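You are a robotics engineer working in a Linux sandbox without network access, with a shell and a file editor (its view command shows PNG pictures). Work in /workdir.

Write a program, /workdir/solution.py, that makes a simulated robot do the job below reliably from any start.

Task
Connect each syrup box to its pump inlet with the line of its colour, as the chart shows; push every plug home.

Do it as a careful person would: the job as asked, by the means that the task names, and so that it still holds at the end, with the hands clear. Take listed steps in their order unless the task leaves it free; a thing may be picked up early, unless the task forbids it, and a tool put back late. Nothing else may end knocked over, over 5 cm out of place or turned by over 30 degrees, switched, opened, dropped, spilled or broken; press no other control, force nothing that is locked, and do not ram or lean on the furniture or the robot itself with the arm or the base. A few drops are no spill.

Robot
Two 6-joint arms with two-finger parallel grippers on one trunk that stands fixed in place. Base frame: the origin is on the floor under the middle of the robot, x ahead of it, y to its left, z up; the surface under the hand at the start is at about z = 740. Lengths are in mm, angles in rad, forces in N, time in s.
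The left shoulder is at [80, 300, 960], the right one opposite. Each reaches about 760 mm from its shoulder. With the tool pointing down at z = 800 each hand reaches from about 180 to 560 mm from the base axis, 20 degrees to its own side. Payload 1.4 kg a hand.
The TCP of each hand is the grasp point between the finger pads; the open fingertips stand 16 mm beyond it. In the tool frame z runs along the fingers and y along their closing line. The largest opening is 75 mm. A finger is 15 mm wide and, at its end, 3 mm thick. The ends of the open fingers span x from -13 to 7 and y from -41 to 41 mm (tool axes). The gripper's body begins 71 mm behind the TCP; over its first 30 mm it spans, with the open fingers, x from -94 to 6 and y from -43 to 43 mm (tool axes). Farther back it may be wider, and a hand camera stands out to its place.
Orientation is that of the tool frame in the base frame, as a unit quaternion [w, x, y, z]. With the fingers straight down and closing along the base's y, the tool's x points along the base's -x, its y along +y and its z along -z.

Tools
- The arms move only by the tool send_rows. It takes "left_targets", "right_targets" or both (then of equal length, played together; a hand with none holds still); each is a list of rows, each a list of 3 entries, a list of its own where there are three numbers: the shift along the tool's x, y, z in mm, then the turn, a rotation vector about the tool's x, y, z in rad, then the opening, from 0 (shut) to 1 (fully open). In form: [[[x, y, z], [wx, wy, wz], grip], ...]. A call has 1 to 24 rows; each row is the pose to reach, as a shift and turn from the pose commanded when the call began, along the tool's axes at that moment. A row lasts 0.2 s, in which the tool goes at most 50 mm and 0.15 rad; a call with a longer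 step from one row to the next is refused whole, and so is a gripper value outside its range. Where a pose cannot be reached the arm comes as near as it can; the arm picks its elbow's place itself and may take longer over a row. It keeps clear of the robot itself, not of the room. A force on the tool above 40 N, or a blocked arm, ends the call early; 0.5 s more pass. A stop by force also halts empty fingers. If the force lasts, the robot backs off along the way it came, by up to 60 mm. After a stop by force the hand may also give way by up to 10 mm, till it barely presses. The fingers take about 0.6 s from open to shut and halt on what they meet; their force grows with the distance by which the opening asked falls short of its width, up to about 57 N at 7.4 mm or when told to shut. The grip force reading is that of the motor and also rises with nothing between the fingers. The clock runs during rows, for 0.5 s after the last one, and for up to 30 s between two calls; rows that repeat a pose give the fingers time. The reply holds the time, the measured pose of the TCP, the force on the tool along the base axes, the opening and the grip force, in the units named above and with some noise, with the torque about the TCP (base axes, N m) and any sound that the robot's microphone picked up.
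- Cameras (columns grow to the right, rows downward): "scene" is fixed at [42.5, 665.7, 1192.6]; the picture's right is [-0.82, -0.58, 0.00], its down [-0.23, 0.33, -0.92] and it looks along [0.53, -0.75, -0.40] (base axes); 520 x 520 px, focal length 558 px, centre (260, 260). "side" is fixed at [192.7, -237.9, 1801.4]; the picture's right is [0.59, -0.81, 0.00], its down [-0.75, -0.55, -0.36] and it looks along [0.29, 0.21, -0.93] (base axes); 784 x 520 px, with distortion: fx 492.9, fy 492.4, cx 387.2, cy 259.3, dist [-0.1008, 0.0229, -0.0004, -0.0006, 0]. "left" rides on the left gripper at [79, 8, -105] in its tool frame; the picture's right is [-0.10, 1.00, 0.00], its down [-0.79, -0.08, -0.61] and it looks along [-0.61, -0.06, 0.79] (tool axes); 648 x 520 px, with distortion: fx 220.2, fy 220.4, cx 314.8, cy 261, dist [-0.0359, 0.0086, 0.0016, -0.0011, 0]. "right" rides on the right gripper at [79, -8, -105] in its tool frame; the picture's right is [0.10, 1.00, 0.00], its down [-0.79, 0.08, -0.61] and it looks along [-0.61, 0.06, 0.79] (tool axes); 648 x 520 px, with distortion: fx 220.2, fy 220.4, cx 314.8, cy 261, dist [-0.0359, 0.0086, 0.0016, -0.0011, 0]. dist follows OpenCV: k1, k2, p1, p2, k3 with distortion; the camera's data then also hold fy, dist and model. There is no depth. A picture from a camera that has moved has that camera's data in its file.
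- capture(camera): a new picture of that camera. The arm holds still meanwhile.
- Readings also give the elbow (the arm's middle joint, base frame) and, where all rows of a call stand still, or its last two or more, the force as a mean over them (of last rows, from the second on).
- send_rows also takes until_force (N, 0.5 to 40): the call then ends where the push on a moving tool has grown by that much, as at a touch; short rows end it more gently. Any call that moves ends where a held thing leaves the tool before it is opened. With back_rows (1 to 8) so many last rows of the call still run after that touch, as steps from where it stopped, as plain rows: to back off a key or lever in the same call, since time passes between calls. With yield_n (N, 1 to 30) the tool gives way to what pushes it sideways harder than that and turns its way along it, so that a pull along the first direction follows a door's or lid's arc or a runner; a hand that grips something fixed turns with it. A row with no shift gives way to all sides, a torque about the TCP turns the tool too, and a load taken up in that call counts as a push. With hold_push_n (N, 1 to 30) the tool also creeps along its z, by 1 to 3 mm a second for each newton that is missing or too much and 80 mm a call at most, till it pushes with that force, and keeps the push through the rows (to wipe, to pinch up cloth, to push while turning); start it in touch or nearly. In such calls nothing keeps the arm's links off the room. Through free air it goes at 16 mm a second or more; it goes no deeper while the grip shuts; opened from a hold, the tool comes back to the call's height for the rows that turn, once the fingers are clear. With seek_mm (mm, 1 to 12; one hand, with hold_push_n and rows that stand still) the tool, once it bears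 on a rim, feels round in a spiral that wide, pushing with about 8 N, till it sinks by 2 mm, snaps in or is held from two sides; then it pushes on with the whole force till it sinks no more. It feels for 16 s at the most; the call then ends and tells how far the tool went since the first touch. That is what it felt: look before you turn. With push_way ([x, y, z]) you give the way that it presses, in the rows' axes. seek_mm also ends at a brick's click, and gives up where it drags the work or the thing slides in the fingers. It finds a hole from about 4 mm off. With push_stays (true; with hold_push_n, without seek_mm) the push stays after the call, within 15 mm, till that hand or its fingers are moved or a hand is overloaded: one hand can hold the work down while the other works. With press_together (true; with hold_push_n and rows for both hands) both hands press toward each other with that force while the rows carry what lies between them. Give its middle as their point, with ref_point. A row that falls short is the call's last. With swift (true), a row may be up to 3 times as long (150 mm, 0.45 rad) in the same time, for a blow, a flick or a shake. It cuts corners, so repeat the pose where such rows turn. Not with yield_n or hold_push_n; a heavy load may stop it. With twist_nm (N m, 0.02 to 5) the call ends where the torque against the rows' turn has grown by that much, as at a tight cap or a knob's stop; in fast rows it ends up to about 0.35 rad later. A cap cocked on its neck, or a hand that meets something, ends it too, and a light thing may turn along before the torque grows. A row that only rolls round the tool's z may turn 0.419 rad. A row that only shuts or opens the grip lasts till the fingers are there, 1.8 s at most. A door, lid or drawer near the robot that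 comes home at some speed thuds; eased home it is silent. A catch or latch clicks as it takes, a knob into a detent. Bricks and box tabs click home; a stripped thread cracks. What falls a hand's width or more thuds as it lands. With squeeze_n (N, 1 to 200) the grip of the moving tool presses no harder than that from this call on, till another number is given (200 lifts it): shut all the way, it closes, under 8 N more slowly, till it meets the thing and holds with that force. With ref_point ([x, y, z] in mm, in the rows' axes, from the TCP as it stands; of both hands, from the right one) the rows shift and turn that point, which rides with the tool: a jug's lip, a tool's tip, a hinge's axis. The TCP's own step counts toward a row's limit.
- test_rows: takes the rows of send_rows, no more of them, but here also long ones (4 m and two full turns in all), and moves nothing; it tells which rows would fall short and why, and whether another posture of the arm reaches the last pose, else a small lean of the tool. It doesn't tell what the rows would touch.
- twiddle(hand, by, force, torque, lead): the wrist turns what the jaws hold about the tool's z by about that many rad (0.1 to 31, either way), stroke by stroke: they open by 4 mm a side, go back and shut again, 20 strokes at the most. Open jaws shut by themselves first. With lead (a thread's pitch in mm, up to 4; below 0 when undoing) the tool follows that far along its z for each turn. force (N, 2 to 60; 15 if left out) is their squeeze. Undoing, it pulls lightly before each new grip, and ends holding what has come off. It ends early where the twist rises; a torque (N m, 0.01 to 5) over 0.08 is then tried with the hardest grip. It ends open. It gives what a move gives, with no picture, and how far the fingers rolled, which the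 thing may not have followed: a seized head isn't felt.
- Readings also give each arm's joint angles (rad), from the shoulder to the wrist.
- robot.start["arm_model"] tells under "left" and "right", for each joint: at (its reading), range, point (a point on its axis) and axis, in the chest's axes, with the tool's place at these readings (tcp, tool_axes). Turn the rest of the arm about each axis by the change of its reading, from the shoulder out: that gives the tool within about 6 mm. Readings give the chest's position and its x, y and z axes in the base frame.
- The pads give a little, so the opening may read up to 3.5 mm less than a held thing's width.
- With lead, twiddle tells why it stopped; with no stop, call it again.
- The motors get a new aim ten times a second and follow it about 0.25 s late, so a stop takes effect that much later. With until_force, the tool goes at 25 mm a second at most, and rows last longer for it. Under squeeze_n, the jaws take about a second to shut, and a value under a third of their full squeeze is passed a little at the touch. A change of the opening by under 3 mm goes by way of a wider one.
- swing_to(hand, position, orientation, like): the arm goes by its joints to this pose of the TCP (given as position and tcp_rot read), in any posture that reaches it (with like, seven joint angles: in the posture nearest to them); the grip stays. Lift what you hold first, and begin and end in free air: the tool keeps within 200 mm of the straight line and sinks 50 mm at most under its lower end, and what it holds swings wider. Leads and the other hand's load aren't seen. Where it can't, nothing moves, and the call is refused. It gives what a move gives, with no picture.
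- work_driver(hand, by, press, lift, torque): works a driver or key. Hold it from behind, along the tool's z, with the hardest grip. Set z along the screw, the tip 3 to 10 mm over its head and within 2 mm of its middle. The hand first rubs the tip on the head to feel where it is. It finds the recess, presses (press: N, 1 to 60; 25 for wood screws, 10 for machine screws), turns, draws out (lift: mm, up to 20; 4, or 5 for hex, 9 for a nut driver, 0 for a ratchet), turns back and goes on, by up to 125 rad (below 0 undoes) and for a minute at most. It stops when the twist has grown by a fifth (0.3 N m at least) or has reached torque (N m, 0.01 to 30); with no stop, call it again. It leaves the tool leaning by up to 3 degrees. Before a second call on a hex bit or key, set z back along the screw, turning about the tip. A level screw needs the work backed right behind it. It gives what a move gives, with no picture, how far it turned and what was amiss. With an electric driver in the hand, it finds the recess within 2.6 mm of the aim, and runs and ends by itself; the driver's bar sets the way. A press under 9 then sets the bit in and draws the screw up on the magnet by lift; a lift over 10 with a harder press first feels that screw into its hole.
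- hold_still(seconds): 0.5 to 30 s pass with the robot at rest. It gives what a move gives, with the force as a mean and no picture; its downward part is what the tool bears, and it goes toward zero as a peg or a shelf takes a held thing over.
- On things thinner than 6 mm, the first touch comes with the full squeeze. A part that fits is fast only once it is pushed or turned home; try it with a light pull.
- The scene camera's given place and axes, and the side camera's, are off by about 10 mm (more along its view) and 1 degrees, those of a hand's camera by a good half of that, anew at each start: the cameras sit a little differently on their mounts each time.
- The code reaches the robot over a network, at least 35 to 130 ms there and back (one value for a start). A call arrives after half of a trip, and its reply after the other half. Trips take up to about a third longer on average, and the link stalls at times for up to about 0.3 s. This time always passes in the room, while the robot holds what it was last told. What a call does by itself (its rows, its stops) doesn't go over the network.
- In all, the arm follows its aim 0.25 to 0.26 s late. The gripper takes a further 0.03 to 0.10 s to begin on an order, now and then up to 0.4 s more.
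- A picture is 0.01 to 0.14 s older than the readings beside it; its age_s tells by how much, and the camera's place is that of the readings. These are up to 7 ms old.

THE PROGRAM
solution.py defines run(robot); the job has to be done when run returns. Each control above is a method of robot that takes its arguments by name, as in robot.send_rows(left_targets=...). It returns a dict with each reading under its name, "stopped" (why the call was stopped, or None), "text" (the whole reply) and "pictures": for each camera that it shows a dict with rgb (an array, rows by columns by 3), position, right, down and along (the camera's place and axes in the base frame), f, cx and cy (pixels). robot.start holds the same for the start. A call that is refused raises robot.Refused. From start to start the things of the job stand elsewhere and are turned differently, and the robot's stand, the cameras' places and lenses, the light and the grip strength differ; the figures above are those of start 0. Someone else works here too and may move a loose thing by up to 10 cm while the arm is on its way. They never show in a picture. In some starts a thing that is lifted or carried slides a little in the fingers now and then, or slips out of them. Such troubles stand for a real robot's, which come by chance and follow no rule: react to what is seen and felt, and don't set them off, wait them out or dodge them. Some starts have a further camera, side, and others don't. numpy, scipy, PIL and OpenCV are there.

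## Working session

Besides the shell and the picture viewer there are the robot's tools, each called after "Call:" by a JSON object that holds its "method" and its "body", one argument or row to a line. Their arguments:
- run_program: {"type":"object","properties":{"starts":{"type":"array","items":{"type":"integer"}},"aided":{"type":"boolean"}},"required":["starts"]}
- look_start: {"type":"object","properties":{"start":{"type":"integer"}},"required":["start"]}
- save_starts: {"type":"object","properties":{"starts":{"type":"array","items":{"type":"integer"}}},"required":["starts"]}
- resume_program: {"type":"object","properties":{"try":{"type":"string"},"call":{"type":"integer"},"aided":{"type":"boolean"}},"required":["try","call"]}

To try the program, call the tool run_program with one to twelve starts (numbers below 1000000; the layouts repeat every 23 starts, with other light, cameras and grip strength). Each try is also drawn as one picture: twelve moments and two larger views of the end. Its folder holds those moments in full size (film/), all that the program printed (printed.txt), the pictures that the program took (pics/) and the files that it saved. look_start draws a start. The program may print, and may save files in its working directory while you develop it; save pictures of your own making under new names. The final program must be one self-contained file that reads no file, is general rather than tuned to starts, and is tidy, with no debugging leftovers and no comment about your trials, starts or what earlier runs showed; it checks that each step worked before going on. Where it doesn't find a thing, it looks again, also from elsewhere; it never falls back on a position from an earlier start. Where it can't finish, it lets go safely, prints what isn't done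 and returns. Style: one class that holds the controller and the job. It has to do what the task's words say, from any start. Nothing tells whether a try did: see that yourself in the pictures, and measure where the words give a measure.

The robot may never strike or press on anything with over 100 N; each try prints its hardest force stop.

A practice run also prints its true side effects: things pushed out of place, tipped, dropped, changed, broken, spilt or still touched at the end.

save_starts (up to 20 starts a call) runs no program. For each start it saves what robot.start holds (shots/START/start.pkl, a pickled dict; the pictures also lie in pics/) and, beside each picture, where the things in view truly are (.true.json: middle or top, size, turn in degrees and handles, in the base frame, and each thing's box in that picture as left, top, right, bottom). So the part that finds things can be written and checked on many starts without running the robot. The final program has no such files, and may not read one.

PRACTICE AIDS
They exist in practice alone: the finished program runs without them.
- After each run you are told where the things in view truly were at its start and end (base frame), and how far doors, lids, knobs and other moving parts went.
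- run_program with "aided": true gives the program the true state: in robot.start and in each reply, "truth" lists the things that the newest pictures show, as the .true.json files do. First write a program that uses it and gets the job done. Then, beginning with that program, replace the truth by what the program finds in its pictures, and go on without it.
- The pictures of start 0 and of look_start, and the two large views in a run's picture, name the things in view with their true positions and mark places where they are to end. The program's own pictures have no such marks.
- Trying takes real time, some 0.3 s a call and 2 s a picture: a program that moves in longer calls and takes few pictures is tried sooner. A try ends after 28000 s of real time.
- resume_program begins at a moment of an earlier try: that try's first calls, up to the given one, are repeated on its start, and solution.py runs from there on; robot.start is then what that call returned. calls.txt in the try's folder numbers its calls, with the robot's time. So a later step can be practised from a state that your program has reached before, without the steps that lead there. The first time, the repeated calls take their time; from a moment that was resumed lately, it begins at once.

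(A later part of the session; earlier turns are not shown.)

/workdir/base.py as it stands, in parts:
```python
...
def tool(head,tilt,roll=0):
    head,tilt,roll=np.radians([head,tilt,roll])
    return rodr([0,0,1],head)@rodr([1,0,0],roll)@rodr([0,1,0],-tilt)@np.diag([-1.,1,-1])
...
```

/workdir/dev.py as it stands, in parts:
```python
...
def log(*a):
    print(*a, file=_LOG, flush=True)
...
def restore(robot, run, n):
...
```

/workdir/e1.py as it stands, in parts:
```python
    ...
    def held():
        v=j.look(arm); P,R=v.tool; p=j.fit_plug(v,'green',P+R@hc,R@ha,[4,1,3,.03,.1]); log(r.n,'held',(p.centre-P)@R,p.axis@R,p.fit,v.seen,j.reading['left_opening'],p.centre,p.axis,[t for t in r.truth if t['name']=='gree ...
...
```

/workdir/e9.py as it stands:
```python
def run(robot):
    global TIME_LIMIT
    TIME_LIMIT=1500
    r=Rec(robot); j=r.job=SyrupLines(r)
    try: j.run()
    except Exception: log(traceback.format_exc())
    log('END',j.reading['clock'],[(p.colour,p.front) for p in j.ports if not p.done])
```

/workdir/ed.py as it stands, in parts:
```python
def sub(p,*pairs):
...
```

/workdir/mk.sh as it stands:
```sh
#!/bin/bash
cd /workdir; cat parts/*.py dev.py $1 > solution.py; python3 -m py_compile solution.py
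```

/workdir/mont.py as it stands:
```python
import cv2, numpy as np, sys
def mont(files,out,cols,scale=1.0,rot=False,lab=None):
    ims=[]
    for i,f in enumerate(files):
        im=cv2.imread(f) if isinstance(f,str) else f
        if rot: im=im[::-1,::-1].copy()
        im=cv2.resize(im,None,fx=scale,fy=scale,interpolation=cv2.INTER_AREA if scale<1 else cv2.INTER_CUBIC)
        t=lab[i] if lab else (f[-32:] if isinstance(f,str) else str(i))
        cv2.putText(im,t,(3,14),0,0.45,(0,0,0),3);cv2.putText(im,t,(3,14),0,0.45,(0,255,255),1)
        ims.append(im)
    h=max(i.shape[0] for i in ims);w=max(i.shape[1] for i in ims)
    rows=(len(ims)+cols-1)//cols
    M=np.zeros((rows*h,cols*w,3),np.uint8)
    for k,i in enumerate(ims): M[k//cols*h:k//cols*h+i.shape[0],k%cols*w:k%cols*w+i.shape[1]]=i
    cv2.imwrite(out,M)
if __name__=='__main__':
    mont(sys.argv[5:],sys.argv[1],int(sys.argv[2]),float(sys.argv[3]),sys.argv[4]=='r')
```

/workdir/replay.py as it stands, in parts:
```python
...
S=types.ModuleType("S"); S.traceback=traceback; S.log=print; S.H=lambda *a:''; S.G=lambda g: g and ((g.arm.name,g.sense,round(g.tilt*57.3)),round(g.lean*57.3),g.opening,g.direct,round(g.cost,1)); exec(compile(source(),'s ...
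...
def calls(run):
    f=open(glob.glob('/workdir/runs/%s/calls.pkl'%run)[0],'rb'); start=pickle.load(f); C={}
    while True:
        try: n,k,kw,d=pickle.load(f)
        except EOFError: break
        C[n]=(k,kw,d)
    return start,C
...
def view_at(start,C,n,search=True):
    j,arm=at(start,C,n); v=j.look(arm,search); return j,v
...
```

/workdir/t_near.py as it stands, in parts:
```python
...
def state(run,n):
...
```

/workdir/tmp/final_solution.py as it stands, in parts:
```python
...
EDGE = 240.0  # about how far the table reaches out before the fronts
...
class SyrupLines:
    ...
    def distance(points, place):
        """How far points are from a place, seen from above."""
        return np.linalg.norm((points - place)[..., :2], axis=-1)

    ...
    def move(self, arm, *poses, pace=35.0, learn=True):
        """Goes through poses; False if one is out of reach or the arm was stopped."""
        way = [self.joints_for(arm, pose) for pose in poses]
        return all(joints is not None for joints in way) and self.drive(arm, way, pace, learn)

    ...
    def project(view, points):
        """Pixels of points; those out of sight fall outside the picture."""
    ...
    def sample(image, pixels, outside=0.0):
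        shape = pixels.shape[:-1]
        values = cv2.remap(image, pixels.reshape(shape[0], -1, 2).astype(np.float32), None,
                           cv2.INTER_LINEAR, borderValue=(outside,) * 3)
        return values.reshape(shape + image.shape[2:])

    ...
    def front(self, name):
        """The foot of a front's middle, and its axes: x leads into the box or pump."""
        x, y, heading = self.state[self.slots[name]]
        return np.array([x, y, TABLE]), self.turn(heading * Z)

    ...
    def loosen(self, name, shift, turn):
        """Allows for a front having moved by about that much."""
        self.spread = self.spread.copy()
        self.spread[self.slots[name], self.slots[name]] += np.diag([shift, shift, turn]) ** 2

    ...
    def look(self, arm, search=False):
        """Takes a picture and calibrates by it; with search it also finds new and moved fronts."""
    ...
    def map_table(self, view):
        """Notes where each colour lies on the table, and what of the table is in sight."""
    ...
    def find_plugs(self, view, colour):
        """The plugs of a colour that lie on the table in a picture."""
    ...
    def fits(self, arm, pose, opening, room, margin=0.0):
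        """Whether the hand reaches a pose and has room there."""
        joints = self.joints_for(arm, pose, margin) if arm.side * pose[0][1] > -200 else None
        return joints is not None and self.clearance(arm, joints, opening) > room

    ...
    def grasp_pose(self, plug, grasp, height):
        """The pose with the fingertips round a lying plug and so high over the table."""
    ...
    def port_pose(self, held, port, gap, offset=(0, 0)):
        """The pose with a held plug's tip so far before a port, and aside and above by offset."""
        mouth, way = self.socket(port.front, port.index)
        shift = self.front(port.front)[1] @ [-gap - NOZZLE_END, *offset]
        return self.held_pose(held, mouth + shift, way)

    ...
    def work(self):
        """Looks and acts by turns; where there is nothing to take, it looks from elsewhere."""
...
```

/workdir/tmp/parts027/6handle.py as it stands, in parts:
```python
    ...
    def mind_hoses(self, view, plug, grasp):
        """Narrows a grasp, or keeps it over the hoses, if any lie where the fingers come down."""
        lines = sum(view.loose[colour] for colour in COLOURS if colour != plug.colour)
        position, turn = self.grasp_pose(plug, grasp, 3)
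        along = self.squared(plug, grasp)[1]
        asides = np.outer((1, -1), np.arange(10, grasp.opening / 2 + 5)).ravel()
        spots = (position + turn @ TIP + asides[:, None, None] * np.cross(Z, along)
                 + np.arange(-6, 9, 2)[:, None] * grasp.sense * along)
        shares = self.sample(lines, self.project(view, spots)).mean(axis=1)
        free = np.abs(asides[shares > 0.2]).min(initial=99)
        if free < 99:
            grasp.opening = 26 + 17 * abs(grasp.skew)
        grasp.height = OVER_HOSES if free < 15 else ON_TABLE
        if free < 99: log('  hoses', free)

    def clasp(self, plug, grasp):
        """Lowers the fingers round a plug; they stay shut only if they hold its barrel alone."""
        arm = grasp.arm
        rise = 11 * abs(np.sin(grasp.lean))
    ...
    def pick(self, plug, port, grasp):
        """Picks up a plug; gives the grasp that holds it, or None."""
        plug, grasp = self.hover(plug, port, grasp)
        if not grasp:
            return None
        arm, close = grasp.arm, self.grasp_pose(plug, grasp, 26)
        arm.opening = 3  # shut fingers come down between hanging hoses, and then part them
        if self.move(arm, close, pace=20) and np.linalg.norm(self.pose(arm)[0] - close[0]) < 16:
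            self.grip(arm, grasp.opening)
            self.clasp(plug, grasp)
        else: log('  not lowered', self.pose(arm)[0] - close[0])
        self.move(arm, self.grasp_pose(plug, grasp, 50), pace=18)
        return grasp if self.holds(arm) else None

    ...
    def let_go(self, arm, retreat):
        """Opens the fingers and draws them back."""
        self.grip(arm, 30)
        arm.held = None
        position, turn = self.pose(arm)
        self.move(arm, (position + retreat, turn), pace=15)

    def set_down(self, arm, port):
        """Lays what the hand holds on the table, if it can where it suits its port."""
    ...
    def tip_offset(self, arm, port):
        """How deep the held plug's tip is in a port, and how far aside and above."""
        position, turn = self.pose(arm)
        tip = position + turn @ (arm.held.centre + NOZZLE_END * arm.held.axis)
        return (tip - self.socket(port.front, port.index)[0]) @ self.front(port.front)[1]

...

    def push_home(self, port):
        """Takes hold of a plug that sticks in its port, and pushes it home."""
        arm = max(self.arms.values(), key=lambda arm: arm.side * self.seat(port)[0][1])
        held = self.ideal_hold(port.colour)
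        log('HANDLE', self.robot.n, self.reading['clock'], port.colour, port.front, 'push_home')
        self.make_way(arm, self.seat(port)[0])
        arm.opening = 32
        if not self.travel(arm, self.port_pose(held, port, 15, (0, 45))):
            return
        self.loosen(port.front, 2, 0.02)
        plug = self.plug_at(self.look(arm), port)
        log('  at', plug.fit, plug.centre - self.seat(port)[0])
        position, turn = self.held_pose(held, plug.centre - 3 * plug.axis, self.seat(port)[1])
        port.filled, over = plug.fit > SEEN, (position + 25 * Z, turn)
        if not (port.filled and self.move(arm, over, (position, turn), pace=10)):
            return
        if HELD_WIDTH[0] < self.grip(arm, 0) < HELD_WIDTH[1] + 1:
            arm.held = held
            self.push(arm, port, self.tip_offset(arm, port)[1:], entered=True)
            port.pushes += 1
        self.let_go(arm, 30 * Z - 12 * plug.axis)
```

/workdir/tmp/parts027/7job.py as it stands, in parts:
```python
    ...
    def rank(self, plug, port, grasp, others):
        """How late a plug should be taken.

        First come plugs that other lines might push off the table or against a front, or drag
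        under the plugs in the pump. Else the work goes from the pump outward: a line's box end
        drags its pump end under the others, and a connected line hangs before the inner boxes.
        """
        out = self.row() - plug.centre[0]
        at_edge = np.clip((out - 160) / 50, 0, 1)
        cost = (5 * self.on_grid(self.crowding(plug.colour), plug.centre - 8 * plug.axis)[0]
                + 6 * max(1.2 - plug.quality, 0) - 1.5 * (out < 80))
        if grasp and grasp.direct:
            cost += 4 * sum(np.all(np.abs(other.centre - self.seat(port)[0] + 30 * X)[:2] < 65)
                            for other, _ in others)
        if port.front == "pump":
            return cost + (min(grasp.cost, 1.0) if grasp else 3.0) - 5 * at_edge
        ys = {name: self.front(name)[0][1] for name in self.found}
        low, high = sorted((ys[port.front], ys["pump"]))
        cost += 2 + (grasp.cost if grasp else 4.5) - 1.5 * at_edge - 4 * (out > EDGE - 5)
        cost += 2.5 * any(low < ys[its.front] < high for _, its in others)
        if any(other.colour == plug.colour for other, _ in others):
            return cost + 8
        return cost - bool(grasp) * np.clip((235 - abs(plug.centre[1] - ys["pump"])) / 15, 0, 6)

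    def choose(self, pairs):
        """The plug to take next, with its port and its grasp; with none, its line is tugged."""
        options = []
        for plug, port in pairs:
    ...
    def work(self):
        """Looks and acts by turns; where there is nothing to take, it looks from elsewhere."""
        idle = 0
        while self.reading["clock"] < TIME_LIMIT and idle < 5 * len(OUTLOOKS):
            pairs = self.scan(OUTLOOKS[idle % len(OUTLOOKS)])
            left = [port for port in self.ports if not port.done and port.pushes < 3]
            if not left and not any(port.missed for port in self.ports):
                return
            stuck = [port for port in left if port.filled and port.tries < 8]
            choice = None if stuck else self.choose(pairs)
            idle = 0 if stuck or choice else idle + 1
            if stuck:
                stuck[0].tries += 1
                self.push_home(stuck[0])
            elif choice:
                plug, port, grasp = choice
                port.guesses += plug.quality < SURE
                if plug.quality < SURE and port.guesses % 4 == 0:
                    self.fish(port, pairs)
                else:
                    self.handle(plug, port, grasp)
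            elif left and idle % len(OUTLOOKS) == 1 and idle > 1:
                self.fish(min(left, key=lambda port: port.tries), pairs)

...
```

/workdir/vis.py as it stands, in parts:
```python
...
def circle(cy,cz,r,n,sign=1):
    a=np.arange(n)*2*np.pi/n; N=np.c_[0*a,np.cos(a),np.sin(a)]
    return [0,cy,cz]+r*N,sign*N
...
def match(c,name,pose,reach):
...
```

```bash
cd /workdir && sed -n 150,396p parts/2vision.py
```

```text
        drop = (member[:, :-8] - member[:, 8:]) * (middle >= np.maximum(before, after))
        score = drop * np.sqrt(middle) * np.exp(-0.5 * (steps[4:-4] / reach) ** 2)
        best = np.arange(len(points)), score.argmax(axis=1)
        bend = np.minimum(before - 2 * middle + after, -1e-6)[best]
        shift = steps[4:-4][best[1]] + 0.25 * np.clip((before - after)[best] / bend, -1, 1)
        found = pixels + shift[:, None] * normals
        framed = np.all((found > 3) & (found < view.size - 4), axis=1)
        return found, normals, framed & (drop[best] > 0.4) & (middle[best] > 7)

    def misfit(self, view, points, found, normals):
        """Distances from found edges in pixels, and their change with the points' places."""
        probes = self.project(view, points + 0.01 * np.array([0 * X, X, Y, Z])[:, None])
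        distances = np.sum((probes - found) * normals, axis=2)
        return distances[0], (distances[1:] - distances[0]).T / 0.01

    # ------------------------------------------------------------- calibration

    def front(self, name):
        """The foot of a front's middle, and its axes: x leads into the box or pump."""
        x, y, heading = self.state[self.slots[name]]
        return np.array([x, y, TABLE]), self.turn(heading * Z)

    def socket(self, name, index=2):
        """A socket's mouth and the way into it; the pump's count from the left."""
        foot, axes = self.front(name)
        return foot + axes @ [0, INLET_PITCH * (2 - index), SOCKET_HEIGHT], axes[:, 0]

    def seat(self, port):
        """Centre and axis of the barrel of a plug that is home."""
        mouth, way = self.socket(port.front, port.index)
        return mouth - BARREL_END * way, way

    @staticmethod
    def front_outline(name):
        """Rings and label of a front in its own axes: (map, points, outward directions)."""
        if name == "pump":
            rings = [12 * SPOKES + [0, INLET_PITCH * i, SOCKET_HEIGHT] for i in range(-2, 3)]
            return [("bright", np.vstack(rings), np.vstack([SPOKES] * 5))]
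        label = np.vstack([np.linspace((0, -50, 128.3), (0, 50, 128.3), 20),
                           np.linspace((0, -50, 90.4), (0, 50, 90.4), 20),
                           np.linspace((0, 54.3, 95), (0, 54.3, 124), 8),
                           np.linspace((0, -54.3, 95), (0, -54.3, 124), 8)])
        return [("white", 14.4 * SPOKES + SOCKET_HEIGHT * Z, SPOKES),
                (name, label, np.repeat([Z, -Z, Y, -Y], [20, 20, 8, 8], axis=0))]

    def match_front(self, view, name, reach):
        foot, axes = self.front(name)
        rows, expected = [np.zeros((0, 7))], 0
        for inside, local, outward in self.front_outline(name):
            points = foot + local @ axes.T
            shown = self.in_sight(view, points, view.hidden)
            shown &= np.linalg.norm(points - view.eye, axis=1) < SIGHT
            shown &= self.unit(points - view.eye) @ axes[:, 0] > 0.25
            if shown.any():
                found, normals, sure = self.find_edges(
                    view, inside, points, np.cross(outward, X) @ axes.T, outward @ axes.T, reach)
                rows.append(np.c_[local, found, normals][sure & shown])
                expected += shown.sum()
        return Record(name=name, rows=np.vstack(rows), expected=expected)

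    def match_fronts(self, view, names, reach):
        self.mask_view(view)
        return [self.match_front(view, name, reach) for name in sorted(names)]

    def match_fingers(self, view, reach):
        position, turn = view.tool
        rows = []
        for side in (1, -1):
            lines = self.finger_outline(view.opening, side)
            for line, outward, count in zip(lines, (side * Y, Z, -side * Y), (14, 3, 14)):
                for a, b in zip(line, line[1:]):
                    local = np.linspace(a, b, count)
                    found, normals, sure = self.find_edges(
                        view, "dark", position + local @ turn.T, turn @ self.unit(b - a),
                        turn @ outward, reach)
                    rows.append(np.c_[local, found, normals][sure])
        return Record(name="fingers", rows=np.vstack(rows), expected=90)

    def equations(self, view, match):
        """A match's misfit and its change with the calibration and the joints' slack."""
        origin, axes = view.tool if match.name == "fingers" else self.front(match.name)
        points = origin + match.rows[:, :3] @ axes.T
        misfit, rates = self.misfit(view, points, match.rows[:, 3:5], match.rows[:, 5:])
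        table = np.zeros((len(points), len(self.state) + 6))
        own = table[:, view.arm.slot]
        own[:, 7:10] = -rates @ view.tool[1]
        own[:, 10:] = np.cross(rates, points - view.eye) @ view.tool[1]
        if match.name != "fingers":
            for j in range(6):
                own[:, j] = np.cross(rates, points - view.pivots[j]) @ view.hinges[j]
            own[:, 6] = own[:, 1] * self.reach_of(view.arm, view.joints)
            table[:, -6:] = own[:, :6]
            table[:, self.slots[match.name]] = np.c_[rates[:, :2],
                                                     np.cross(points - origin, rates)[:, 2]]
        return misfit, table

    def adjust(self, view, rounds):
        """One robust Kalman update of the calibration from a picture.

        Each round is a function that matches the model anew and the misfit to allow in it.
        Gives the names of the matches that fit in the end, and of those that do not.
        """
        arm, count = view.arm, len(self.state)
        prior = np.r_[self.state, np.zeros(6)]
        stiffness = np.zeros((count + 6, count + 6))
        stiffness[:count, :count] = np.linalg.inv(self.spread)
        stiffness[count:, count:] = np.diag(JOINT_SLACK ** -2)
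        for matcher, allowed in rounds:
            matches = [match for match in matcher() if match.expected]
            for _ in range(2):
                now = np.r_[self.state, arm.slack]
                normal, pull = stiffness.copy(), stiffness @ (prior - now)
                for match in matches:
                    match.misfit, table = self.equations(view, match)
                    weighted = table.T / (1 + (match.misfit / allowed) ** 2) ** 2 / 0.4 ** 2
                    normal += weighted @ table
                    pull -= weighted @ match.misfit
                now += np.linalg.solve(normal, pull)
                self.state, arm.slack = now[:count], now[count:]
                self.place_camera(view)
        self.spread = np.linalg.inv(normal)[:count, :count]
        good = {m.name for m in matches if np.sum(np.abs(m.misfit) < 0.5) > 0.5 * m.expected}
        return good, {m.name for m in matches} - good

    def calibrate_mount(self, view):
        """Finds how the camera sits on its gripper from the open fingers in its picture."""
        saved = self.state.copy(), self.spread
        outlines = [self.finger_outline(view.opening, side) for side in (1, -1)]
        inner, outer = [], []
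        for side, (edge, end, front) in zip((1, -1), outlines):
            for line, outward in ((edge[:2], side * Y), (edge[1:], side * Y), (front, -side * Y)):
                inner += list(np.linspace(*line, 8) - 1.5 * outward)
                outer += list(np.linspace(*line, 8) + 2.5 * outward)
        shifts = np.array(list(itertools.product(np.arange(-18, 18.1, 1.5), repeat=3)))
        shade = np.log(view.rgb.max(axis=2) + 10)
        dark, light = (self.sample(shade, self.project(
            view, view.tool[0] + (np.array(points) - shifts[:, None]) @ view.tool[1].T))
            for points in (inner, outer))
        self.state[view.arm.slot][7:10] += shifts[np.clip(light - dark, -0.5, 0.5).sum(1).argmax()]
        self.place_camera(view)
        good, _ = self.adjust(view, [(lambda r=r: [self.match_fingers(view, r)], r / 2)
                                     for r in (4, 3, 2)])
        if not good:
            self.state, self.spread = saved
        self.place_camera(view)
        self.mask_view(view)
        return bool(good)

    def blobs(self, view, image, height):
        """Places at a height where a colour is as thick as a plug, thickest first."""
        grid = GRID + height * Z
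        shares = self.sample(image, self.project(view, grid))
        thick = cv2.GaussianBlur(shares, (0, 0), 7 / GRID_STEP)
        peaks = (thick == cv2.dilate(thick, np.ones((13, 13)))) & (thick > 0.42)
        return grid[peaks][np.argsort(-thick[peaks])]

    def find_mouths(self, view):
        """Places of sockets: of dark holes in pale rings, and behind the plugs that are home."""
        grey = np.log(view.maps["grey"] + 10)
        pit = cv2.GaussianBlur(grey, (0, 0), 3.0) - cv2.GaussianBlur(grey, (0, 0), 1.2)
        peaks = (pit == cv2.dilate(pit, np.ones((7, 7)))) & (pit > 0.08) & (view.hidden == 0)
        holes = self.on_level(view, np.argwhere(peaks)[:, ::-1] * 1.0, TABLE + SOCKET_HEIGHT)
        hole, ring, beyond = (
            np.percentile(self.sample(grey, self.project(view, holes[:, None] + radius * SPOKES)),
                          share, axis=1) for radius, share in ((0, 50), (8.5, 15), (18.5, 70)))
        mouths = list(holes[(ring > beyond + 0.2) & (ring > hole + 0.15)])
        for port in self.ports:
            if port.done:
                seat, way = self.seat(port)
                barrels = self.blobs(view, view.maps[port.colour], SOCKET_HEIGHT)
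                mouths += list(barrels[np.linalg.norm(barrels - seat, axis=1) < 55][:2]
                               + BARREL_END * way)
        return np.array([mouth for mouth in mouths if np.linalg.norm(mouth - view.eye) < SIGHT])

    def find_rings(self, view):
        """Pixels of the sockets seen from above: {front: [(index, pixel), ...]}."""
        mouths = self.find_mouths(view)
        if not len(mouths):
            return {}
        pixels = self.project(view, mouths)
        label = np.array(list(itertools.product([0], range(-40, 41, 10), range(48, 82, 4))))
        rings = {}
        for colour in COLOURS:
            share = self.sample(view.maps[colour],
                                self.project(view, mouths[:, None] + label)).mean(axis=1)
            if share.max() > 0.3:
                rings[colour] = [(2, pixels[share.argmax()])]
        for first, last in itertools.permutations(mouths, 2):
            span = first - last
            if abs(span[1] / (4 * INLET_PITCH) - 1) < 0.25 and abs(span[0]) < 80:
                gaps = np.linalg.norm(np.linspace(first, last, 5)[:, None] - mouths, axis=2)
                if gaps.min(axis=1).max() < 8:
                    rings["pump"] = list(enumerate(pixels[gaps.argmin(axis=1)]))
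        return rings

    def loosen(self, name, shift, turn):
        """Allows for a front having moved by about that much."""
        self.spread = self.spread.copy()
        self.spread[self.slots[name], self.slots[name]] += np.diag([shift, shift, turn]) ** 2

    def register(self, view, names, rings):
        """Fits the calibration to the fronts in a picture, leaving out those that do not fit.

        Those in rings are sought there, the others where they were. Gives those that fit.
        """
        names = names | set(rings)
        saved = self.state, self.spread, view.arm.slack
        while True:
            self.state, self.spread, view.arm.slack = saved[0].copy(), *saved[1:]
            self.place_camera(view)
            anchors = [self.anchor(view, name, rings[name]) for name in rings if name in names]
            rounds = [(lambda: anchors, 100.0)] * (2 if anchors else 0)
            rounds += [(lambda r=r: self.match_fronts(view, names, r), r / 2)
                       for r in (6, 4, 2.5, 1.5)]
            good, bad = self.adjust(view, rounds)
            if not bad:
                self.found |= good
                return good
            names -= bad

    def anchor(self, view, name, rings):
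        """A match of a front's ring centres; the front is put there if it is new or has moved."""
        pixels = np.array([pixel for _, pixel in rings])
        places = self.on_level(view, pixels, TABLE + SOCKET_HEIGHT)
        gap = np.linalg.norm(places - [self.socket(name, i)[0] for i, _ in rings], axis=1).max()
        doubt = 500 * np.sqrt(np.trace(self.spread[view.arm.slot, view.arm.slot][:6, :6]))
        if name not in self.found or name != "pump" and (view.seen or gap > 12 + doubt):
            self.state[self.slots[name]] = *places.mean(axis=0)[:2], 0.0
            self.loosen(name, 50, 0.2)
        elif view.seen:
            self.loosen(name, gap, gap / 100)
        rows = [[0, INLET_PITCH * (2 - index), SOCKET_HEIGHT, *pixel, *normal]
                for index, pixel in rings for normal in np.eye(2)]
        return Record(name=name, rows=np.array(rows), expected=len(rows))

    def look(self, arm, search=False):
        """Takes a picture and calibrates by it; with search it also finds new and moved fronts."""
        view = self.snap(arm)
        saved = self.state, self.spread
        view.seen = self.register(view, self.found, {})
        rings = self.find_rings(view) if search else {}
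        rings = {name: pixels for name, pixels in rings.items() if name not in view.seen}
        if rings:
            self.state, self.spread = saved
            view.seen = self.register(view, view.seen or self.found, rings)
        return view
```

```bash
cd /workdir && cat > /tmp/q.py <<'E'
import glob,re,collections
L={}
for f in sorted(glob.glob('runs/01[89]*/log.txt')+glob.glob('runs/02[037]*/log.txt')):
    st=int(re.search(r'start(\d+)',f).group(1)); t=open(f).read().split('HANDLE')[0]
    m=re.search(r'^(\[\[.*\]\]) \{',t,re.M)
    if not m: continue
    fr=eval(m.group(1)); py=fr[5][1]
    o=[]
    for c,p,x,y,h,rest in re.findall(r'\? (\w+) (\w+) \[\s*(\S+)\s+(\S+)\s+\S+\] (\S+) (.*)',t):
        if p!='pump': o.append('%s %d%s'%(c[0],abs(float(y)-py),'R' if 'relay' in rest else 'N' if 'None' in rest else ''))
    L[st%23]=(st,o)
for k in sorted(L): print(k,L[k])
E
python3 /tmp/q.py
```

```text
0 (69, ['r 161', 'y 172', 'b 332', 'o 317', 'g 279'])
1 (47, ['r 159', 'y 253', 'b 325', 'o 229', 'g 305'])
2 (2302, ['r 163R', 'y 253', 'b 376', 'o 246', 'g 401'])
3 (72, ['r 159', 'y 228', 'b 476', 'o 348', 'g 289'])
4 (73, ['r 153', 'y 176', 'b 371', 'o 337', 'g 366'])
5 (51, ['r 124', 'y 219', 'b 354', 'o 306', 'g 305'])
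6 (2352, ['r 169', 'y 258', 'b 468', 'o 341', 'g 328'])
7 (2376, ['r 219', 'y 344', 'b 441', 'o 357', 'g 320'])
8 (2400, ['r 220', 'y 210', 'b 396', 'o 249', 'g 371'])
9 (2424, ['r 137R', 'y 193', 'b 335', 'o 274', 'g 431'])
10 (2448, ['r 227', 'y 225', 'b 427', 'o 324', 'g 467'])
11 (57, ['r 225', 'y 180', 'b 325', 'o 288', 'g 315'])
12 (2473, ['r 338', 'y 149', 'b 460', 'o 349', 'g 372'])
13 (2497, ['r 223', 'y 175', 'b 377', 'o 283', 'g 279'])
14 (60, ['r 210', 'y 208', 'b 362', 'o 244', 'g 258R'])
15 (2338, ['r 328', 'y 146', 'b 260', 'o 316N', 'g 364'])
16 (2523, ['r 209', 'y 278', 'b 353', 'o 253', 'g 352'])
17 (2547, ['r 225', 'y 229', 'b 405', 'o 288', 'g 297'])
18 (87, ['r 164R', 'y 180', 'b 377', 'o 264', 'g 338'])
19 (2572, ['r 94R', 'y 222', 'b 373', 'o 299', 'g 357'])
20 (66, ['r 222', 'y 222', 'b 378', 'o 273R', 'g 348'])
21 (67, ['r 221', 'y 250', 'b 366', 'o 348', 'g 283'])
22 (68, ['r 221', 'y 243', 'b 346', 'o 376', 'g 257R'])
```

```bash
cd /workdir && cat > /tmp/p.py <<'E'
from ed import sub
sub('7job.py',
'''        if port.front == "pump":
            return cost + (min(grasp.cost, 1.0) if grasp else 3.0) - 5 * at_edge
        ys = {name: self.front(name)[0][1] for name in self.found}
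        low, high = sorted((ys[port.front], ys["pump"]))
        cost += 2 + (grasp.cost if grasp else 4.5) - 1.5 * at_edge - 4 * (out > EDGE - 5)
        cost += 2.5 * any(low < ys[its.front] < high for _, its in others)
        if any(other.colour == plug.colour for other, _ in others):
            return cost + 8
        return cost - bool(grasp) * np.clip((235 - abs(plug.centre[1] - ys["pump"])) / 15, 0, 6)
''','''        ys = {name: self.front(name)[0][1] for name in self.found}
        ends = [plug] + [other for other, _ in others if other.colour == plug.colour]
        at_pump = np.clip((235 - abs(ends[-1].centre[1] - ys["pump"])) / 10, 0, 15)
        if port.front == "pump":
            cost += min(grasp.cost, 1.0) if grasp else 3.0
            return cost - max(5 * at_edge, at_pump - 7)
        low, high = sorted((ys[port.front], ys["pump"]))
        cost += 2 + (grasp.cost if grasp else 4.5) - 1.5 * at_edge - 6 * (out > EDGE - 5)
        cost += 5 * any(low < ys[its.front] < high for _, its in others)
        return cost + 8 if len(ends) > 1 else cost - bool(grasp) * at_pump
''')
sub('6handle.py',
'''        """Narrows a grasp, or keeps it over the hoses, if any lie where the fingers come down."""
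''','''        """Narrows a grasp, or keeps it over the hoses, if any lie where the fingers come down.

        From under a hose that crosses its nozzle, the plug is to be drawn out backward.
        """
''',
'''        if free < 99: log('  hoses', free)
''','''        if free < 99: log('  hoses', free)
        over = plug.centre + np.mgrid[12:34:3, 0:36:3].T @ [plug.axis, Z]
        grasp.covered = self.sample(lines, self.project(view, over)).mean() > 0.05
        log('  cover', self.sample(lines, self.project(view, over)).mean().round(2))
''',
'''        self.move(arm, self.grasp_pose(plug, grasp, 50), pace=18)
        return grasp''','''        rising = [self.grasp_pose(plug, grasp, height) for height in (8, 50)]
        drawn = [(position - 25 * plug.axis, turn) for position, turn in rising]
        if arm.held and grasp.covered and all(self.fits(arm, pose, 17, 0) for pose in drawn):
            self.move(arm, *drawn, pace=12)
        else:
            self.move(arm, rising[-1], pace=18)
        return grasp''',
'''    def push_home(self, port):
        """Takes hold of a plug that sticks in its port, and pushes it home."""
''','''    def pull_out(self, arm, port):
        """Draws a plug that has not latched out of its port; False if the front came along."""
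        self.move(arm, self.port_pose(arm.held, port, 16), pace=6)
        self.loosen(port.front, 10, 0.05)
        seen = port.front in self.look(arm, search=True).seen
        log('  pull_out', self.robot.n, seen, self.tip_offset(arm, port), self.state[self.slots[port.front]])
        return seen and self.tip_offset(arm, port)[0] < -4

    def push_home(self, port):
        """Takes hold of a plug that sticks in its port, and pushes it home.

        If it will not go, a hose may be caught under it: then it is laid down to begin anew.
        """
''',
'''            port.pushes += 1
        self.let_go(arm, 30 * Z - 12 * plug.axis)
''','''            port.pushes += 1
            port.filled = port.done or port.pushes % 2 == 0 or not self.pull_out(arm, port)
        if port.filled:
            self.let_go(arm, 30 * Z - 12 * plug.axis)
        else:
            self.set_down(arm, port)
''',
'''            arm.held = held
''','''            arm.held, held.lay = held, plug
''')
sub('7job.py','port.pushes < 3','port.pushes < 4')
E
PYTHONPATH=/workdir python3 /tmp/p.py; python3 t_near.py 027_start2572 31 64 106 2>&1 | cut -c1-160; cat replay.py | head -40
```

```text
31 pump [558.53   0.82  -0.02] [('red', 'r'), ('red', 'p'), ('yellow', 'y'), ('yellow', 'p'), ('blue', 'b'), ('blue', 'p'), ('orange', 'o'), ('orange', 'p'), ('
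   ? red pump [ 516. -500.  749.] -80 1.42 (('right', 1, 42), 10, 33, True, np.float64(0.3)) -8.2
   ? red red [435.  95. 749.] 98 1.37 (('right', 1, 25), 0, 33, False, np.float64(3.5)) 18.8
   ? yellow pump [ 523. -371.  749.] -72 1.36 (('right', 1, 42), 20, 33, True, np.float64(0.7)) -0.8
   ? yellow yellow [508. 223. 749.] 79 1.16 (('left', 1, 42), -10, 33, True, np.float64(0.3)) 9.2
   ? blue blue [ 352. -372.  749.] -90 1.43 (('right', 1, 42), 0, 33, True, np.float64(0.0)) 8.8
   ? blue pump [362. 228. 749.] 89 1.43 (('left', 1, 42), 0, 35, True, np.float64(0.4)) -2.6
   ? orange orange [ 524. -298.  749.] -85 1.42 (('right', 1, 42), 20, 33, True, np.float64(0.7)) 19.0
   ? orange pump [489. 298. 749.] 84 1.3 (('left', 1, 42), -10, 33, True, np.float64(0.3)) -1.2
   ? green green [ 398. -356.  749.] -93 1.47 (('right', 1, 42), 0, 33, True, np.float64(0.0)) 19.0
   ? green pump [426. 243. 749.] 87 1.41 (('left', 1, 42), 0, 33, True, np.float64(0.0)) 0.0
-> red pump 0.2s
64 pump [559.23  -1.21  -0.02] [('red', 'r'), ('red', 'p'), ('yellow', 'y'), ('yellow', 'p'), ('blue', 'b'), ('orange', 'o'), ('orange', 'p'), ('green', 'g'), (
   ? red pump [ 517. -503.  749.] -81 1.49 (('right', 1, 42), 10, 33, True, np.float64(0.3)) -8.2
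   ? red red [435.  93. 749.] 98 1.26 (('right', 1, 25), 0, 33, False, np.float64(3.5)) 19.0
   ? yellow pump [ 524. -374.  749.] -75 1.36 (('right', 1, 42), 20, 33, True, np.float64(0.7)) -0.8
   ? yellow yellow [509. 220. 749.] 77 1.16 (('left', 1, 42), -10, 33, True, np.float64(0.3)) 9.2
   ? blue blue [ 351. -370.  749.] -89 1.42 (('right', 1, 42), 0, 33, True, np.float64(0.0)) 0.7
   ? orange orange [ 524. -301.  749.] -84 1.42 (('right', 1, 42), 20, 33, True, np.float64(0.7)) 19.0
   ? orange pump [490. 296. 749.] 83 1.34 (('left', 1, 42), -10, 33, True, np.float64(0.3)) -1.2
   ? green green [ 398. -359.  749.] -92 1.44 (('right', 1, 42), 0, 33, True, np.float64(0.0)) 19.0
   ? green pump [426. 241. 749.] 88 1.42 (('left', 1, 42), 0, 33, True, np.float64(0.0)) 0.0
-> red pump 0.2s
106 pump [559.34   0.34  -0.03] [('red', 'r'), ('yellow', 'y'), ('yellow', 'p'), ('blue', 'b'), ('orange', 'o'), ('orange', 'p'), ('green', 'g'), ('green', 'p')
   ? red red [429.  94. 749.] 102 1.24 (('right', 1, 25), 0, 33, False, np.float64(3.5)) -3.0
   ? yellow pump [ 523. -372.  749.] -72 1.41 (('right', 1, 42), 20, 33, True, np.float64(0.7)) -0.8
   ? yellow yellow [507. 223. 749.] 81 1.13 (('left', 1, 42), -10, 33, True, np.float64(0.3)) 9.4
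   ? blue blue [ 351. -368.  749.] -90 1.44 (('right', 1, 42), 0, 33, True, np.float64(0.0)) 0.7
   ? orange orange [ 524. -299.  749.] -84 1.45 (('right', 1, 42), 20, 33, True, np.float64(0.7)) 19.0
   ? orange pump [491. 297. 749.] 85 1.28 (('left', 1, 42), -10, 33, True, np.float64(0.3)) -1.2
   ? green green [ 397. -357.  749.] -92 1.48 (('right', 1, 42), 0, 33, True, np.float64(0.0)) 15.0
   ? green pump [427. 243. 749.] 88 1.37 (('left', 1, 42), 0, 33, True, np.float64(0.0)) 0.0
-> red red 0.2s
import pickle, numpy as np, cv2, glob, types, sys
np.set_printoptions(precision=2, suppress=True, linewidth=220)
from mont import mont
def source(): return ''.join(open(f).read() for f in sorted(glob.glob('/workdir/parts/*.py')))
import traceback
S=types.ModuleType("S"); S.traceback=traceback; S.log=print; S.H=lambda *a:''; S.G=lambda g: g and ((g.arm.name,g.sense,round(g.tilt*57.3)),round(g.lean*57.3),g.opening,g.direct,round(g.cost,1)); exec(compile(source(),'src','exec'),S.__dict__)
class Fake:
    class Refused(Exception): pass
    n=0
    def capture(s,camera): return {'pictures':{camera:s.pic}}
def calls(run):
    f=open(glob.glob('/workdir/runs/%s/calls.pkl'%run)[0],'rb'); start=pickle.load(f); C={}
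    while True:
        try: n,k,kw,d=pickle.load(f)
        except EOFError: break
        C[n]=(k,kw,d)
    return start,C
def at(start,C,n,job=None):
    k,kw,d=C[n]; st=pickle.loads(d['job'])
    if job is None:
        r=Fake(); r.start=start; job=S.SyrupLines(r); vars(job).update(st)
        for h,a in job.arms.items():
            if not hasattr(a,'held'): a.held=None
            if not hasattr(a,'leash'): a.leash=45
            if not hasattr(a,'strain'): a.strain=np.zeros(6)
            if getattr(a,'gains',None) is None:
                j0=S.SyrupLines(r); r.pic=start['pictures'][h]; j0.snap(j0.arms[h]); a.gains=j0.arms[h].gains
    else:
        job.reading=st['reading']
        for h in job.arms: job.arms[h].joints=st['arms'][h].joints
    p=dict(d['pic']); p['rgb']=cv2.imdecode(p['rgb'],1); job.robot.pic=p; job.robot.truth=d.get('truth')
    return job,job.arms[kw['camera']]
def pic(C,n):
    k,kw,d=C[n]; im=cv2.imdecode(d['pic']['rgb'],1)[:,:,::-1]
    return (im[::-1,::-1] if kw['camera'] in('left','right') else im).copy()
def caps(C): return [n for n in C if C[n][0]=='capture']
def show(v,*sets,sc=2,crop=None,mask=False):
    im=cv2.resize(v.rgb[:,:,::-1].clip(0,255).astype('u1'),None,fx=sc,fy=sc,interpolation=cv2.INTER_CUBIC)
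    if mask: im[cv2.Canny(cv2.resize((v.hand*255).astype('u1'),None,fx=sc,fy=sc),50,100)>0]=(0,255,0)
    for pts,col in zip(sets,[(255,0,255),(255,255,0),(0,255,255)]):
```

```bash
cd /workdir && cat > t_cover.py <<'E'
from replay import *
import re
ims=[];lab=[];allv=[]
for d in sorted(glob.glob('runs/'+sys.argv[1])):
    run=d[5:]; st,C=calls(run); col=None
    for line in open(d+'/log.txt'):
        m=re.match(r'HANDLE \d+ \S+ (\w+)',line)
        if m: col=m.group(1)
        m=re.match(r' look_for (\d+)',line)
        if not m: continue
        n=int(m.group(1)); j,v=view_at(st,C,n); j.map_table(v)
        ps=j.find_plugs(v,col)
        if not ps: continue
        p=min(ps,key=lambda p:j.distance(p.centre,v.tool[0]))
        lines=sum(v.loose[c] for c in S.COLOURS if c!=col)
        over=p.centre+np.mgrid[12:34:3,0:36:3].T@[p.axis,S.Z]
        px=j.project(v,over); s=j.sample(lines,px).mean(); allv.append(s)
        if s>0.03:
            im=v.rgb[:,:,::-1].clip(0,255).astype('u1').copy()
            for q in (px[0,0],px[0,-1],px[-1,0],px[-1,-1]): cv2.circle(im,tuple(q.round().astype(int)),1,(255,0,255),-1)
            c=px.mean(axis=(0,1)).astype(int); x0=np.clip(c[0]-110,0,428); y0=np.clip(c[1]-90,0,300)
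            ims.append(im[y0:y0+220,x0:x0+220].copy()); lab.append('%s %d %.2f'%(run[9:],n,s))
print(len(allv),np.sort(allv)[::-1][:40])
mont(ims,'tmp/a.jpg',7,1,lab=lab)
E
time python3 t_cover.py '027*' 2>&1 | tail -3
```

```text
135 [0.46 0.36 0.26 0.26 0.25 0.23 0.21 0.21 0.16 0.15 0.14 0.14 0.14 0.12 0.04 0.04 0.02 0.   0.   0.   0.   0.   0.   0.   0.   0.   0.   0.   0.   0.   0.   0.   0.   0.   0.   0.   0.   0.   0.   0.  ]
real	0m22.447s
user	0m20.737s
sys	0m2.361s
```

View /workdir/tmp/a.jpg

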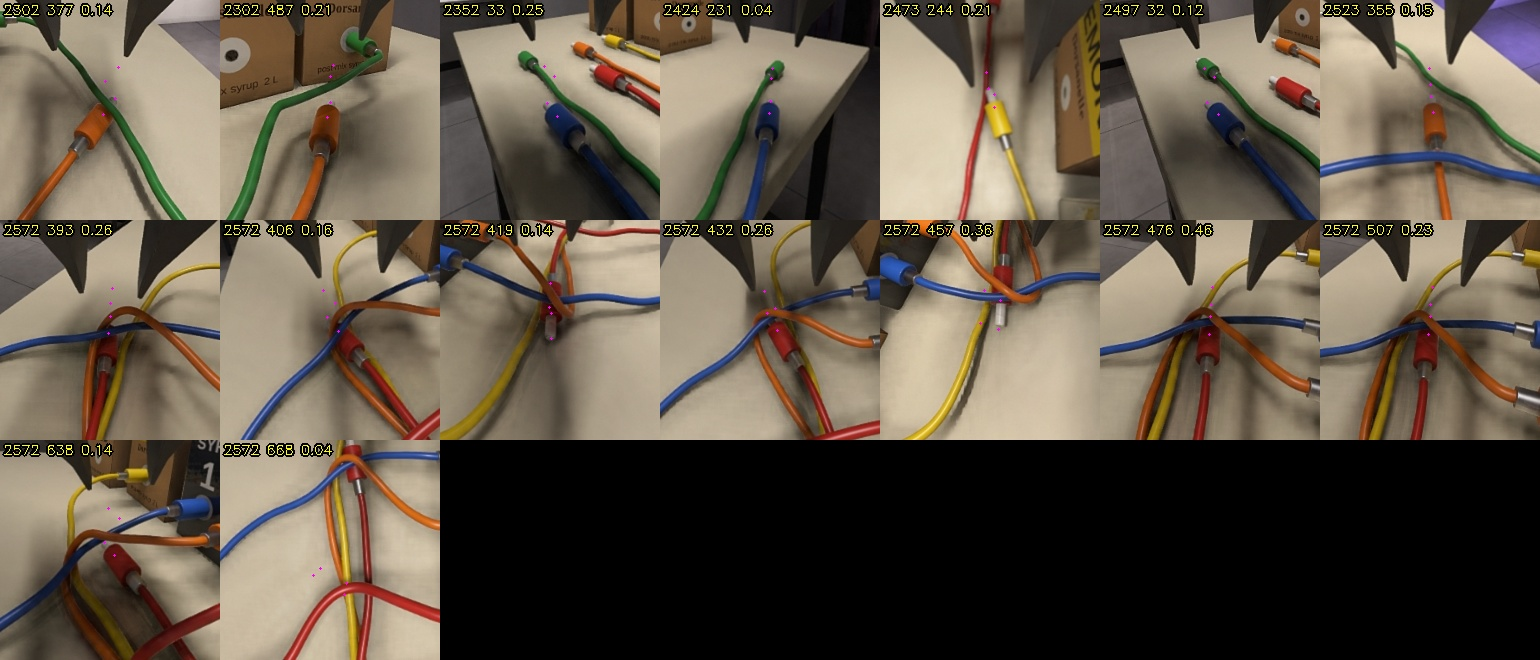

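```bash
cd /workdir && cat > e14.py <<'E'
def run(robot):
    r,j=restore(robot,'027_start2302',527)
    try:
        global TIME_LIMIT
        TIME_LIMIT=j.reading['clock']+260
        j.work()
    except Exception: log(traceback.format_exc())
    log('END',j.reading['clock'],[(p.colour,p.front) for p in j.ports if not p.done])
E
./mk.sh e14.py
```

```text
(no output)
```

Call:
{"method": "resume_program", "body": {
  "try": "027_start2302",
  "call": 527
}}

```text
start 2302: the program ran to its end; ended at 859 s after 65 calls; force stops 2, the hardest at 40 N; side effects: none; picture: runs/028_start2302/film.png
truly, at the start (base frame, mm): red line middle [415.0, -122.0, 746.0]; red plug middle [417.0, 175.0, 749.0], turned -163.0 degrees; red plug middle [395.0, -420.0, 749.0], turned -1.0 degrees; yellow line middle [503.0, -36.0, 744.0]; yellow plug middle [497.0, 266.0, 749.0], turned 1.0 degrees; yellow plug middle [508.0, -338.0, 749.0], turned -180.0 degrees; blue line middle [335.0, -65.0, 744.0]; blue plug middle [336.0, 237.0, 749.0], turned 7.0 degrees; blue plug middle [335.0, -367.0, 749.0], turned 2.0 degrees; orange line middle [443.0, 65.0, 744.0]; orange plug middle [447.0, 368.0, 749.0], turned -1.0 degrees; orange plug middle [435.0, -236.0, 749.0], turned 171.0 degrees; green line middle [408.0, -94.0, 744.0]; green plug middle [372.0, 204.0, 749.0], turned 1.0 degrees; green plug middle [441.0, -391.0, 749.0], turned 7.0 degrees; tonic syrup box middle [620.0, -185.0, 807.0], turned -90.0 degrees
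truly, at the end (base frame, mm): red line middle [435.0, 111.0, 762.0]; red plug middle [529.0, 337.0, 785.0], turned -85.0 degrees; red plug middle [533.0, 12.0, 785.0], turned 90.0 degrees; yellow line middle [407.0, 40.0, 761.0]; yellow plug middle [533.0, 210.0, 785.0], turned 90.0 degrees; yellow plug middle [533.0, -34.0, 785.0], turned 92.0 degrees; blue line middle [389.0, -45.0, 758.0]; blue plug middle [533.0, 104.0, 785.0], turned -85.0 degrees; blue plug middle [533.0, -185.0, 785.0], turned -91.0 degrees; orange line middle [428.0, -94.0, 760.0]; orange plug middle [533.0, 58.0, 785.0], turned 89.0 degrees; orange plug middle [533.0, -310.0, 785.0], turned -89.0 degrees; green line middle [428.0, -202.0, 763.0]; green plug middle [533.0, -79.0, 785.0], turned -82.0 degrees; green plug middle [526.0, -427.0, 785.0], turned -101.0 degrees; mango syrup box middle [621.0, -310.0, 807.0], turned -90.0 degrees
```

```bash
cd /workdir; cat runs/028_start2302/log.txt | cut -c1-170; python3 replay.py 028_start2302 0 1000
```

```text
HANDLE 531 777.5 orange orange push_home
  at 0.9166666666666666 [-3.06  0.2  -1.87]
   F 3.0 [12.22  0.74 -0.85] [-6.0, -1.3, -0.6] False
   F 6.5 [13.9   0.3  -0.32] [-11.1, -0.8, 1.3] False
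   F 10.0 [15.01  0.8   0.52] [-14.9, -1.8, 0.0] False
   hard 539 [-24.6, -0.3, 3.3] [-24.89, -0.29, 3.08] [ 3.5  -0.26  3.55] [0.11 0.23 0.38]
   F 18.0 [14.08 -0.34 -1.48] [-4.5, -0.2, 5.5] False
#541 STOPPED stopped in row 9 (right hand): the arm was blocked; the commanded pose is now the measured one
   hard 543 [-5.1, 0.5, 5.7] [-36.27, -0.39, 8.68] [-0.34 -1.78  2.95] [-0.05  5.11  0.14]
   F 22.0 [12.75 -1.01 -3.07] [-3.2, -0.1, 3.3] False
#545 STOPPED stopped in row 8 (right hand): the force on the tool passed its limit at 40 N (the readings are from after the stop); the commanded pose is now the measured 
   hard 547 [-2.6, -0.5, 3.9] [-36.27, -0.39, 8.68] [ 0.83 -1.78  3.82] [ 0.08  6.79 -0.17]
   F 26.0 [12.23 -1.42 -3.19] [-2.2, 0.1, 3.5] False
  pull_out 551 True [-19.85   1.68  -3.72] [ 554.14 -310.75    0.  ]
 set_down 551 (array([ 503.63, -300.  ,  749.  ]), 6) 16.2
   ? orange orange [ 514. -328.  749.] -30 1.0 ('right', 1, 42) lean0 sk0 o33 direct 0.0 7.8
HANDLE 561 817.0 orange orange ('right', 1, 42) lean0 sk0 o33 direct 0.0
 look_for 563 0.0 [(array([ 3.66, -2.52, -0.03]), -28, np.float64(0.78), np.float64(0.4))]
  cover 0.0
  clasp 567 ('right', 1, 42) lean0 sk0 o33 direct 0.0 -3.0 [-0.19  0.78  3.42] width 16.6
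 present 572 True [ 552.99 -310.8     0.  ] held [-8.53 -0.   16.87] 42.3
  hold 572 [ 0.    0.   -0.25] 0.0 0.65
  gap 11 575 True [-9.32 -2.96  4.72] [-0.27  2.58  3.5   1.84 -4.34 -0.46]
  gap 5 577 True [-5.32  0.14  1.14] [-0.98  2.18  0.9   6.79 -4.79 -1.23]
  hold 577 [0.  0.3 0. ] 0.0 1.1
  peck 578 [0.  1.6] [ 2.46 -0.07 -0.06]
   F 3.0 [0.73 0.14 1.28] [-2.3, -0.3, -0.6] False
   F 6.5 [2.96 0.23 1.74] [-3.7, -0.5, -2.0] False
   F 10.0 [ 8.4  -0.53  2.5 ] [-8.4, 0.0, -2.9] False
   F 10.0 [9.98 0.46 2.24] [-12.1, 0.3, -0.6] False
#583   ~ heard: snap
   hard 583 [-24.0, 0.0, 2.0] [-22.96, 0.31, 1.38] [7.5  0.45 2.03] [ 0.37 -0.36  0.28]
   F 18.0 [13.37 -0.43  0.75] [-4.2, 0.1, 4.8] True
 DONE 587
END 859.1 []
```

View /workdir/tmp/a.jpg

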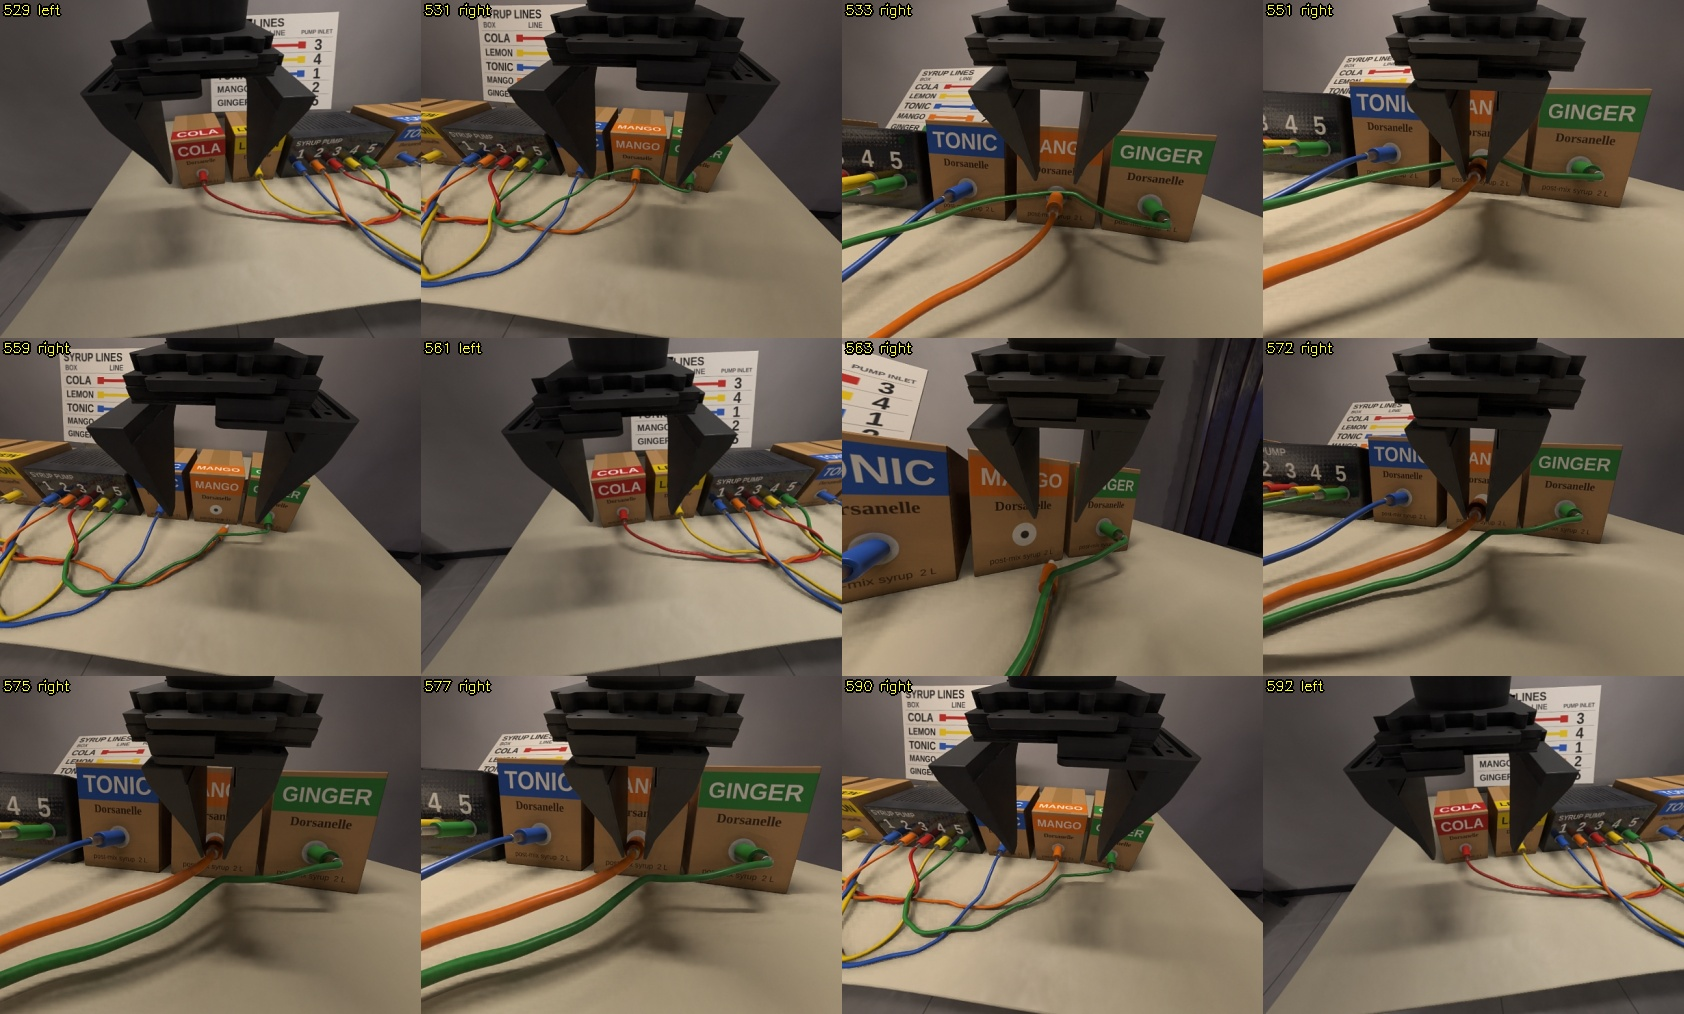

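```bash
cd /workdir && cp -r parts tmp/parts029 && ./mk.sh e9.py && python3 t_mock.py 2>&1 | tail -3
```

```text
 set_down 93 (array([502.63, 100.  , 749.  ]), -41) 16.5
  lag 14
[np.True_, np.True_][np.True_, np.True_][np.True_, np.True_][np.True_, np.True_][np.True_, np.True_]Not done: red line not home in the red socket; red line not home in the pump socket; yellow line not home in the yellow socket; yellow line not home in the pump socket; blue line not home in the blue socket; blue line not home in the pump socket; orange line not home in the orange socket; orange line not home in the pump socket; green line not home in the green socket; green line not home in the pump socket
```

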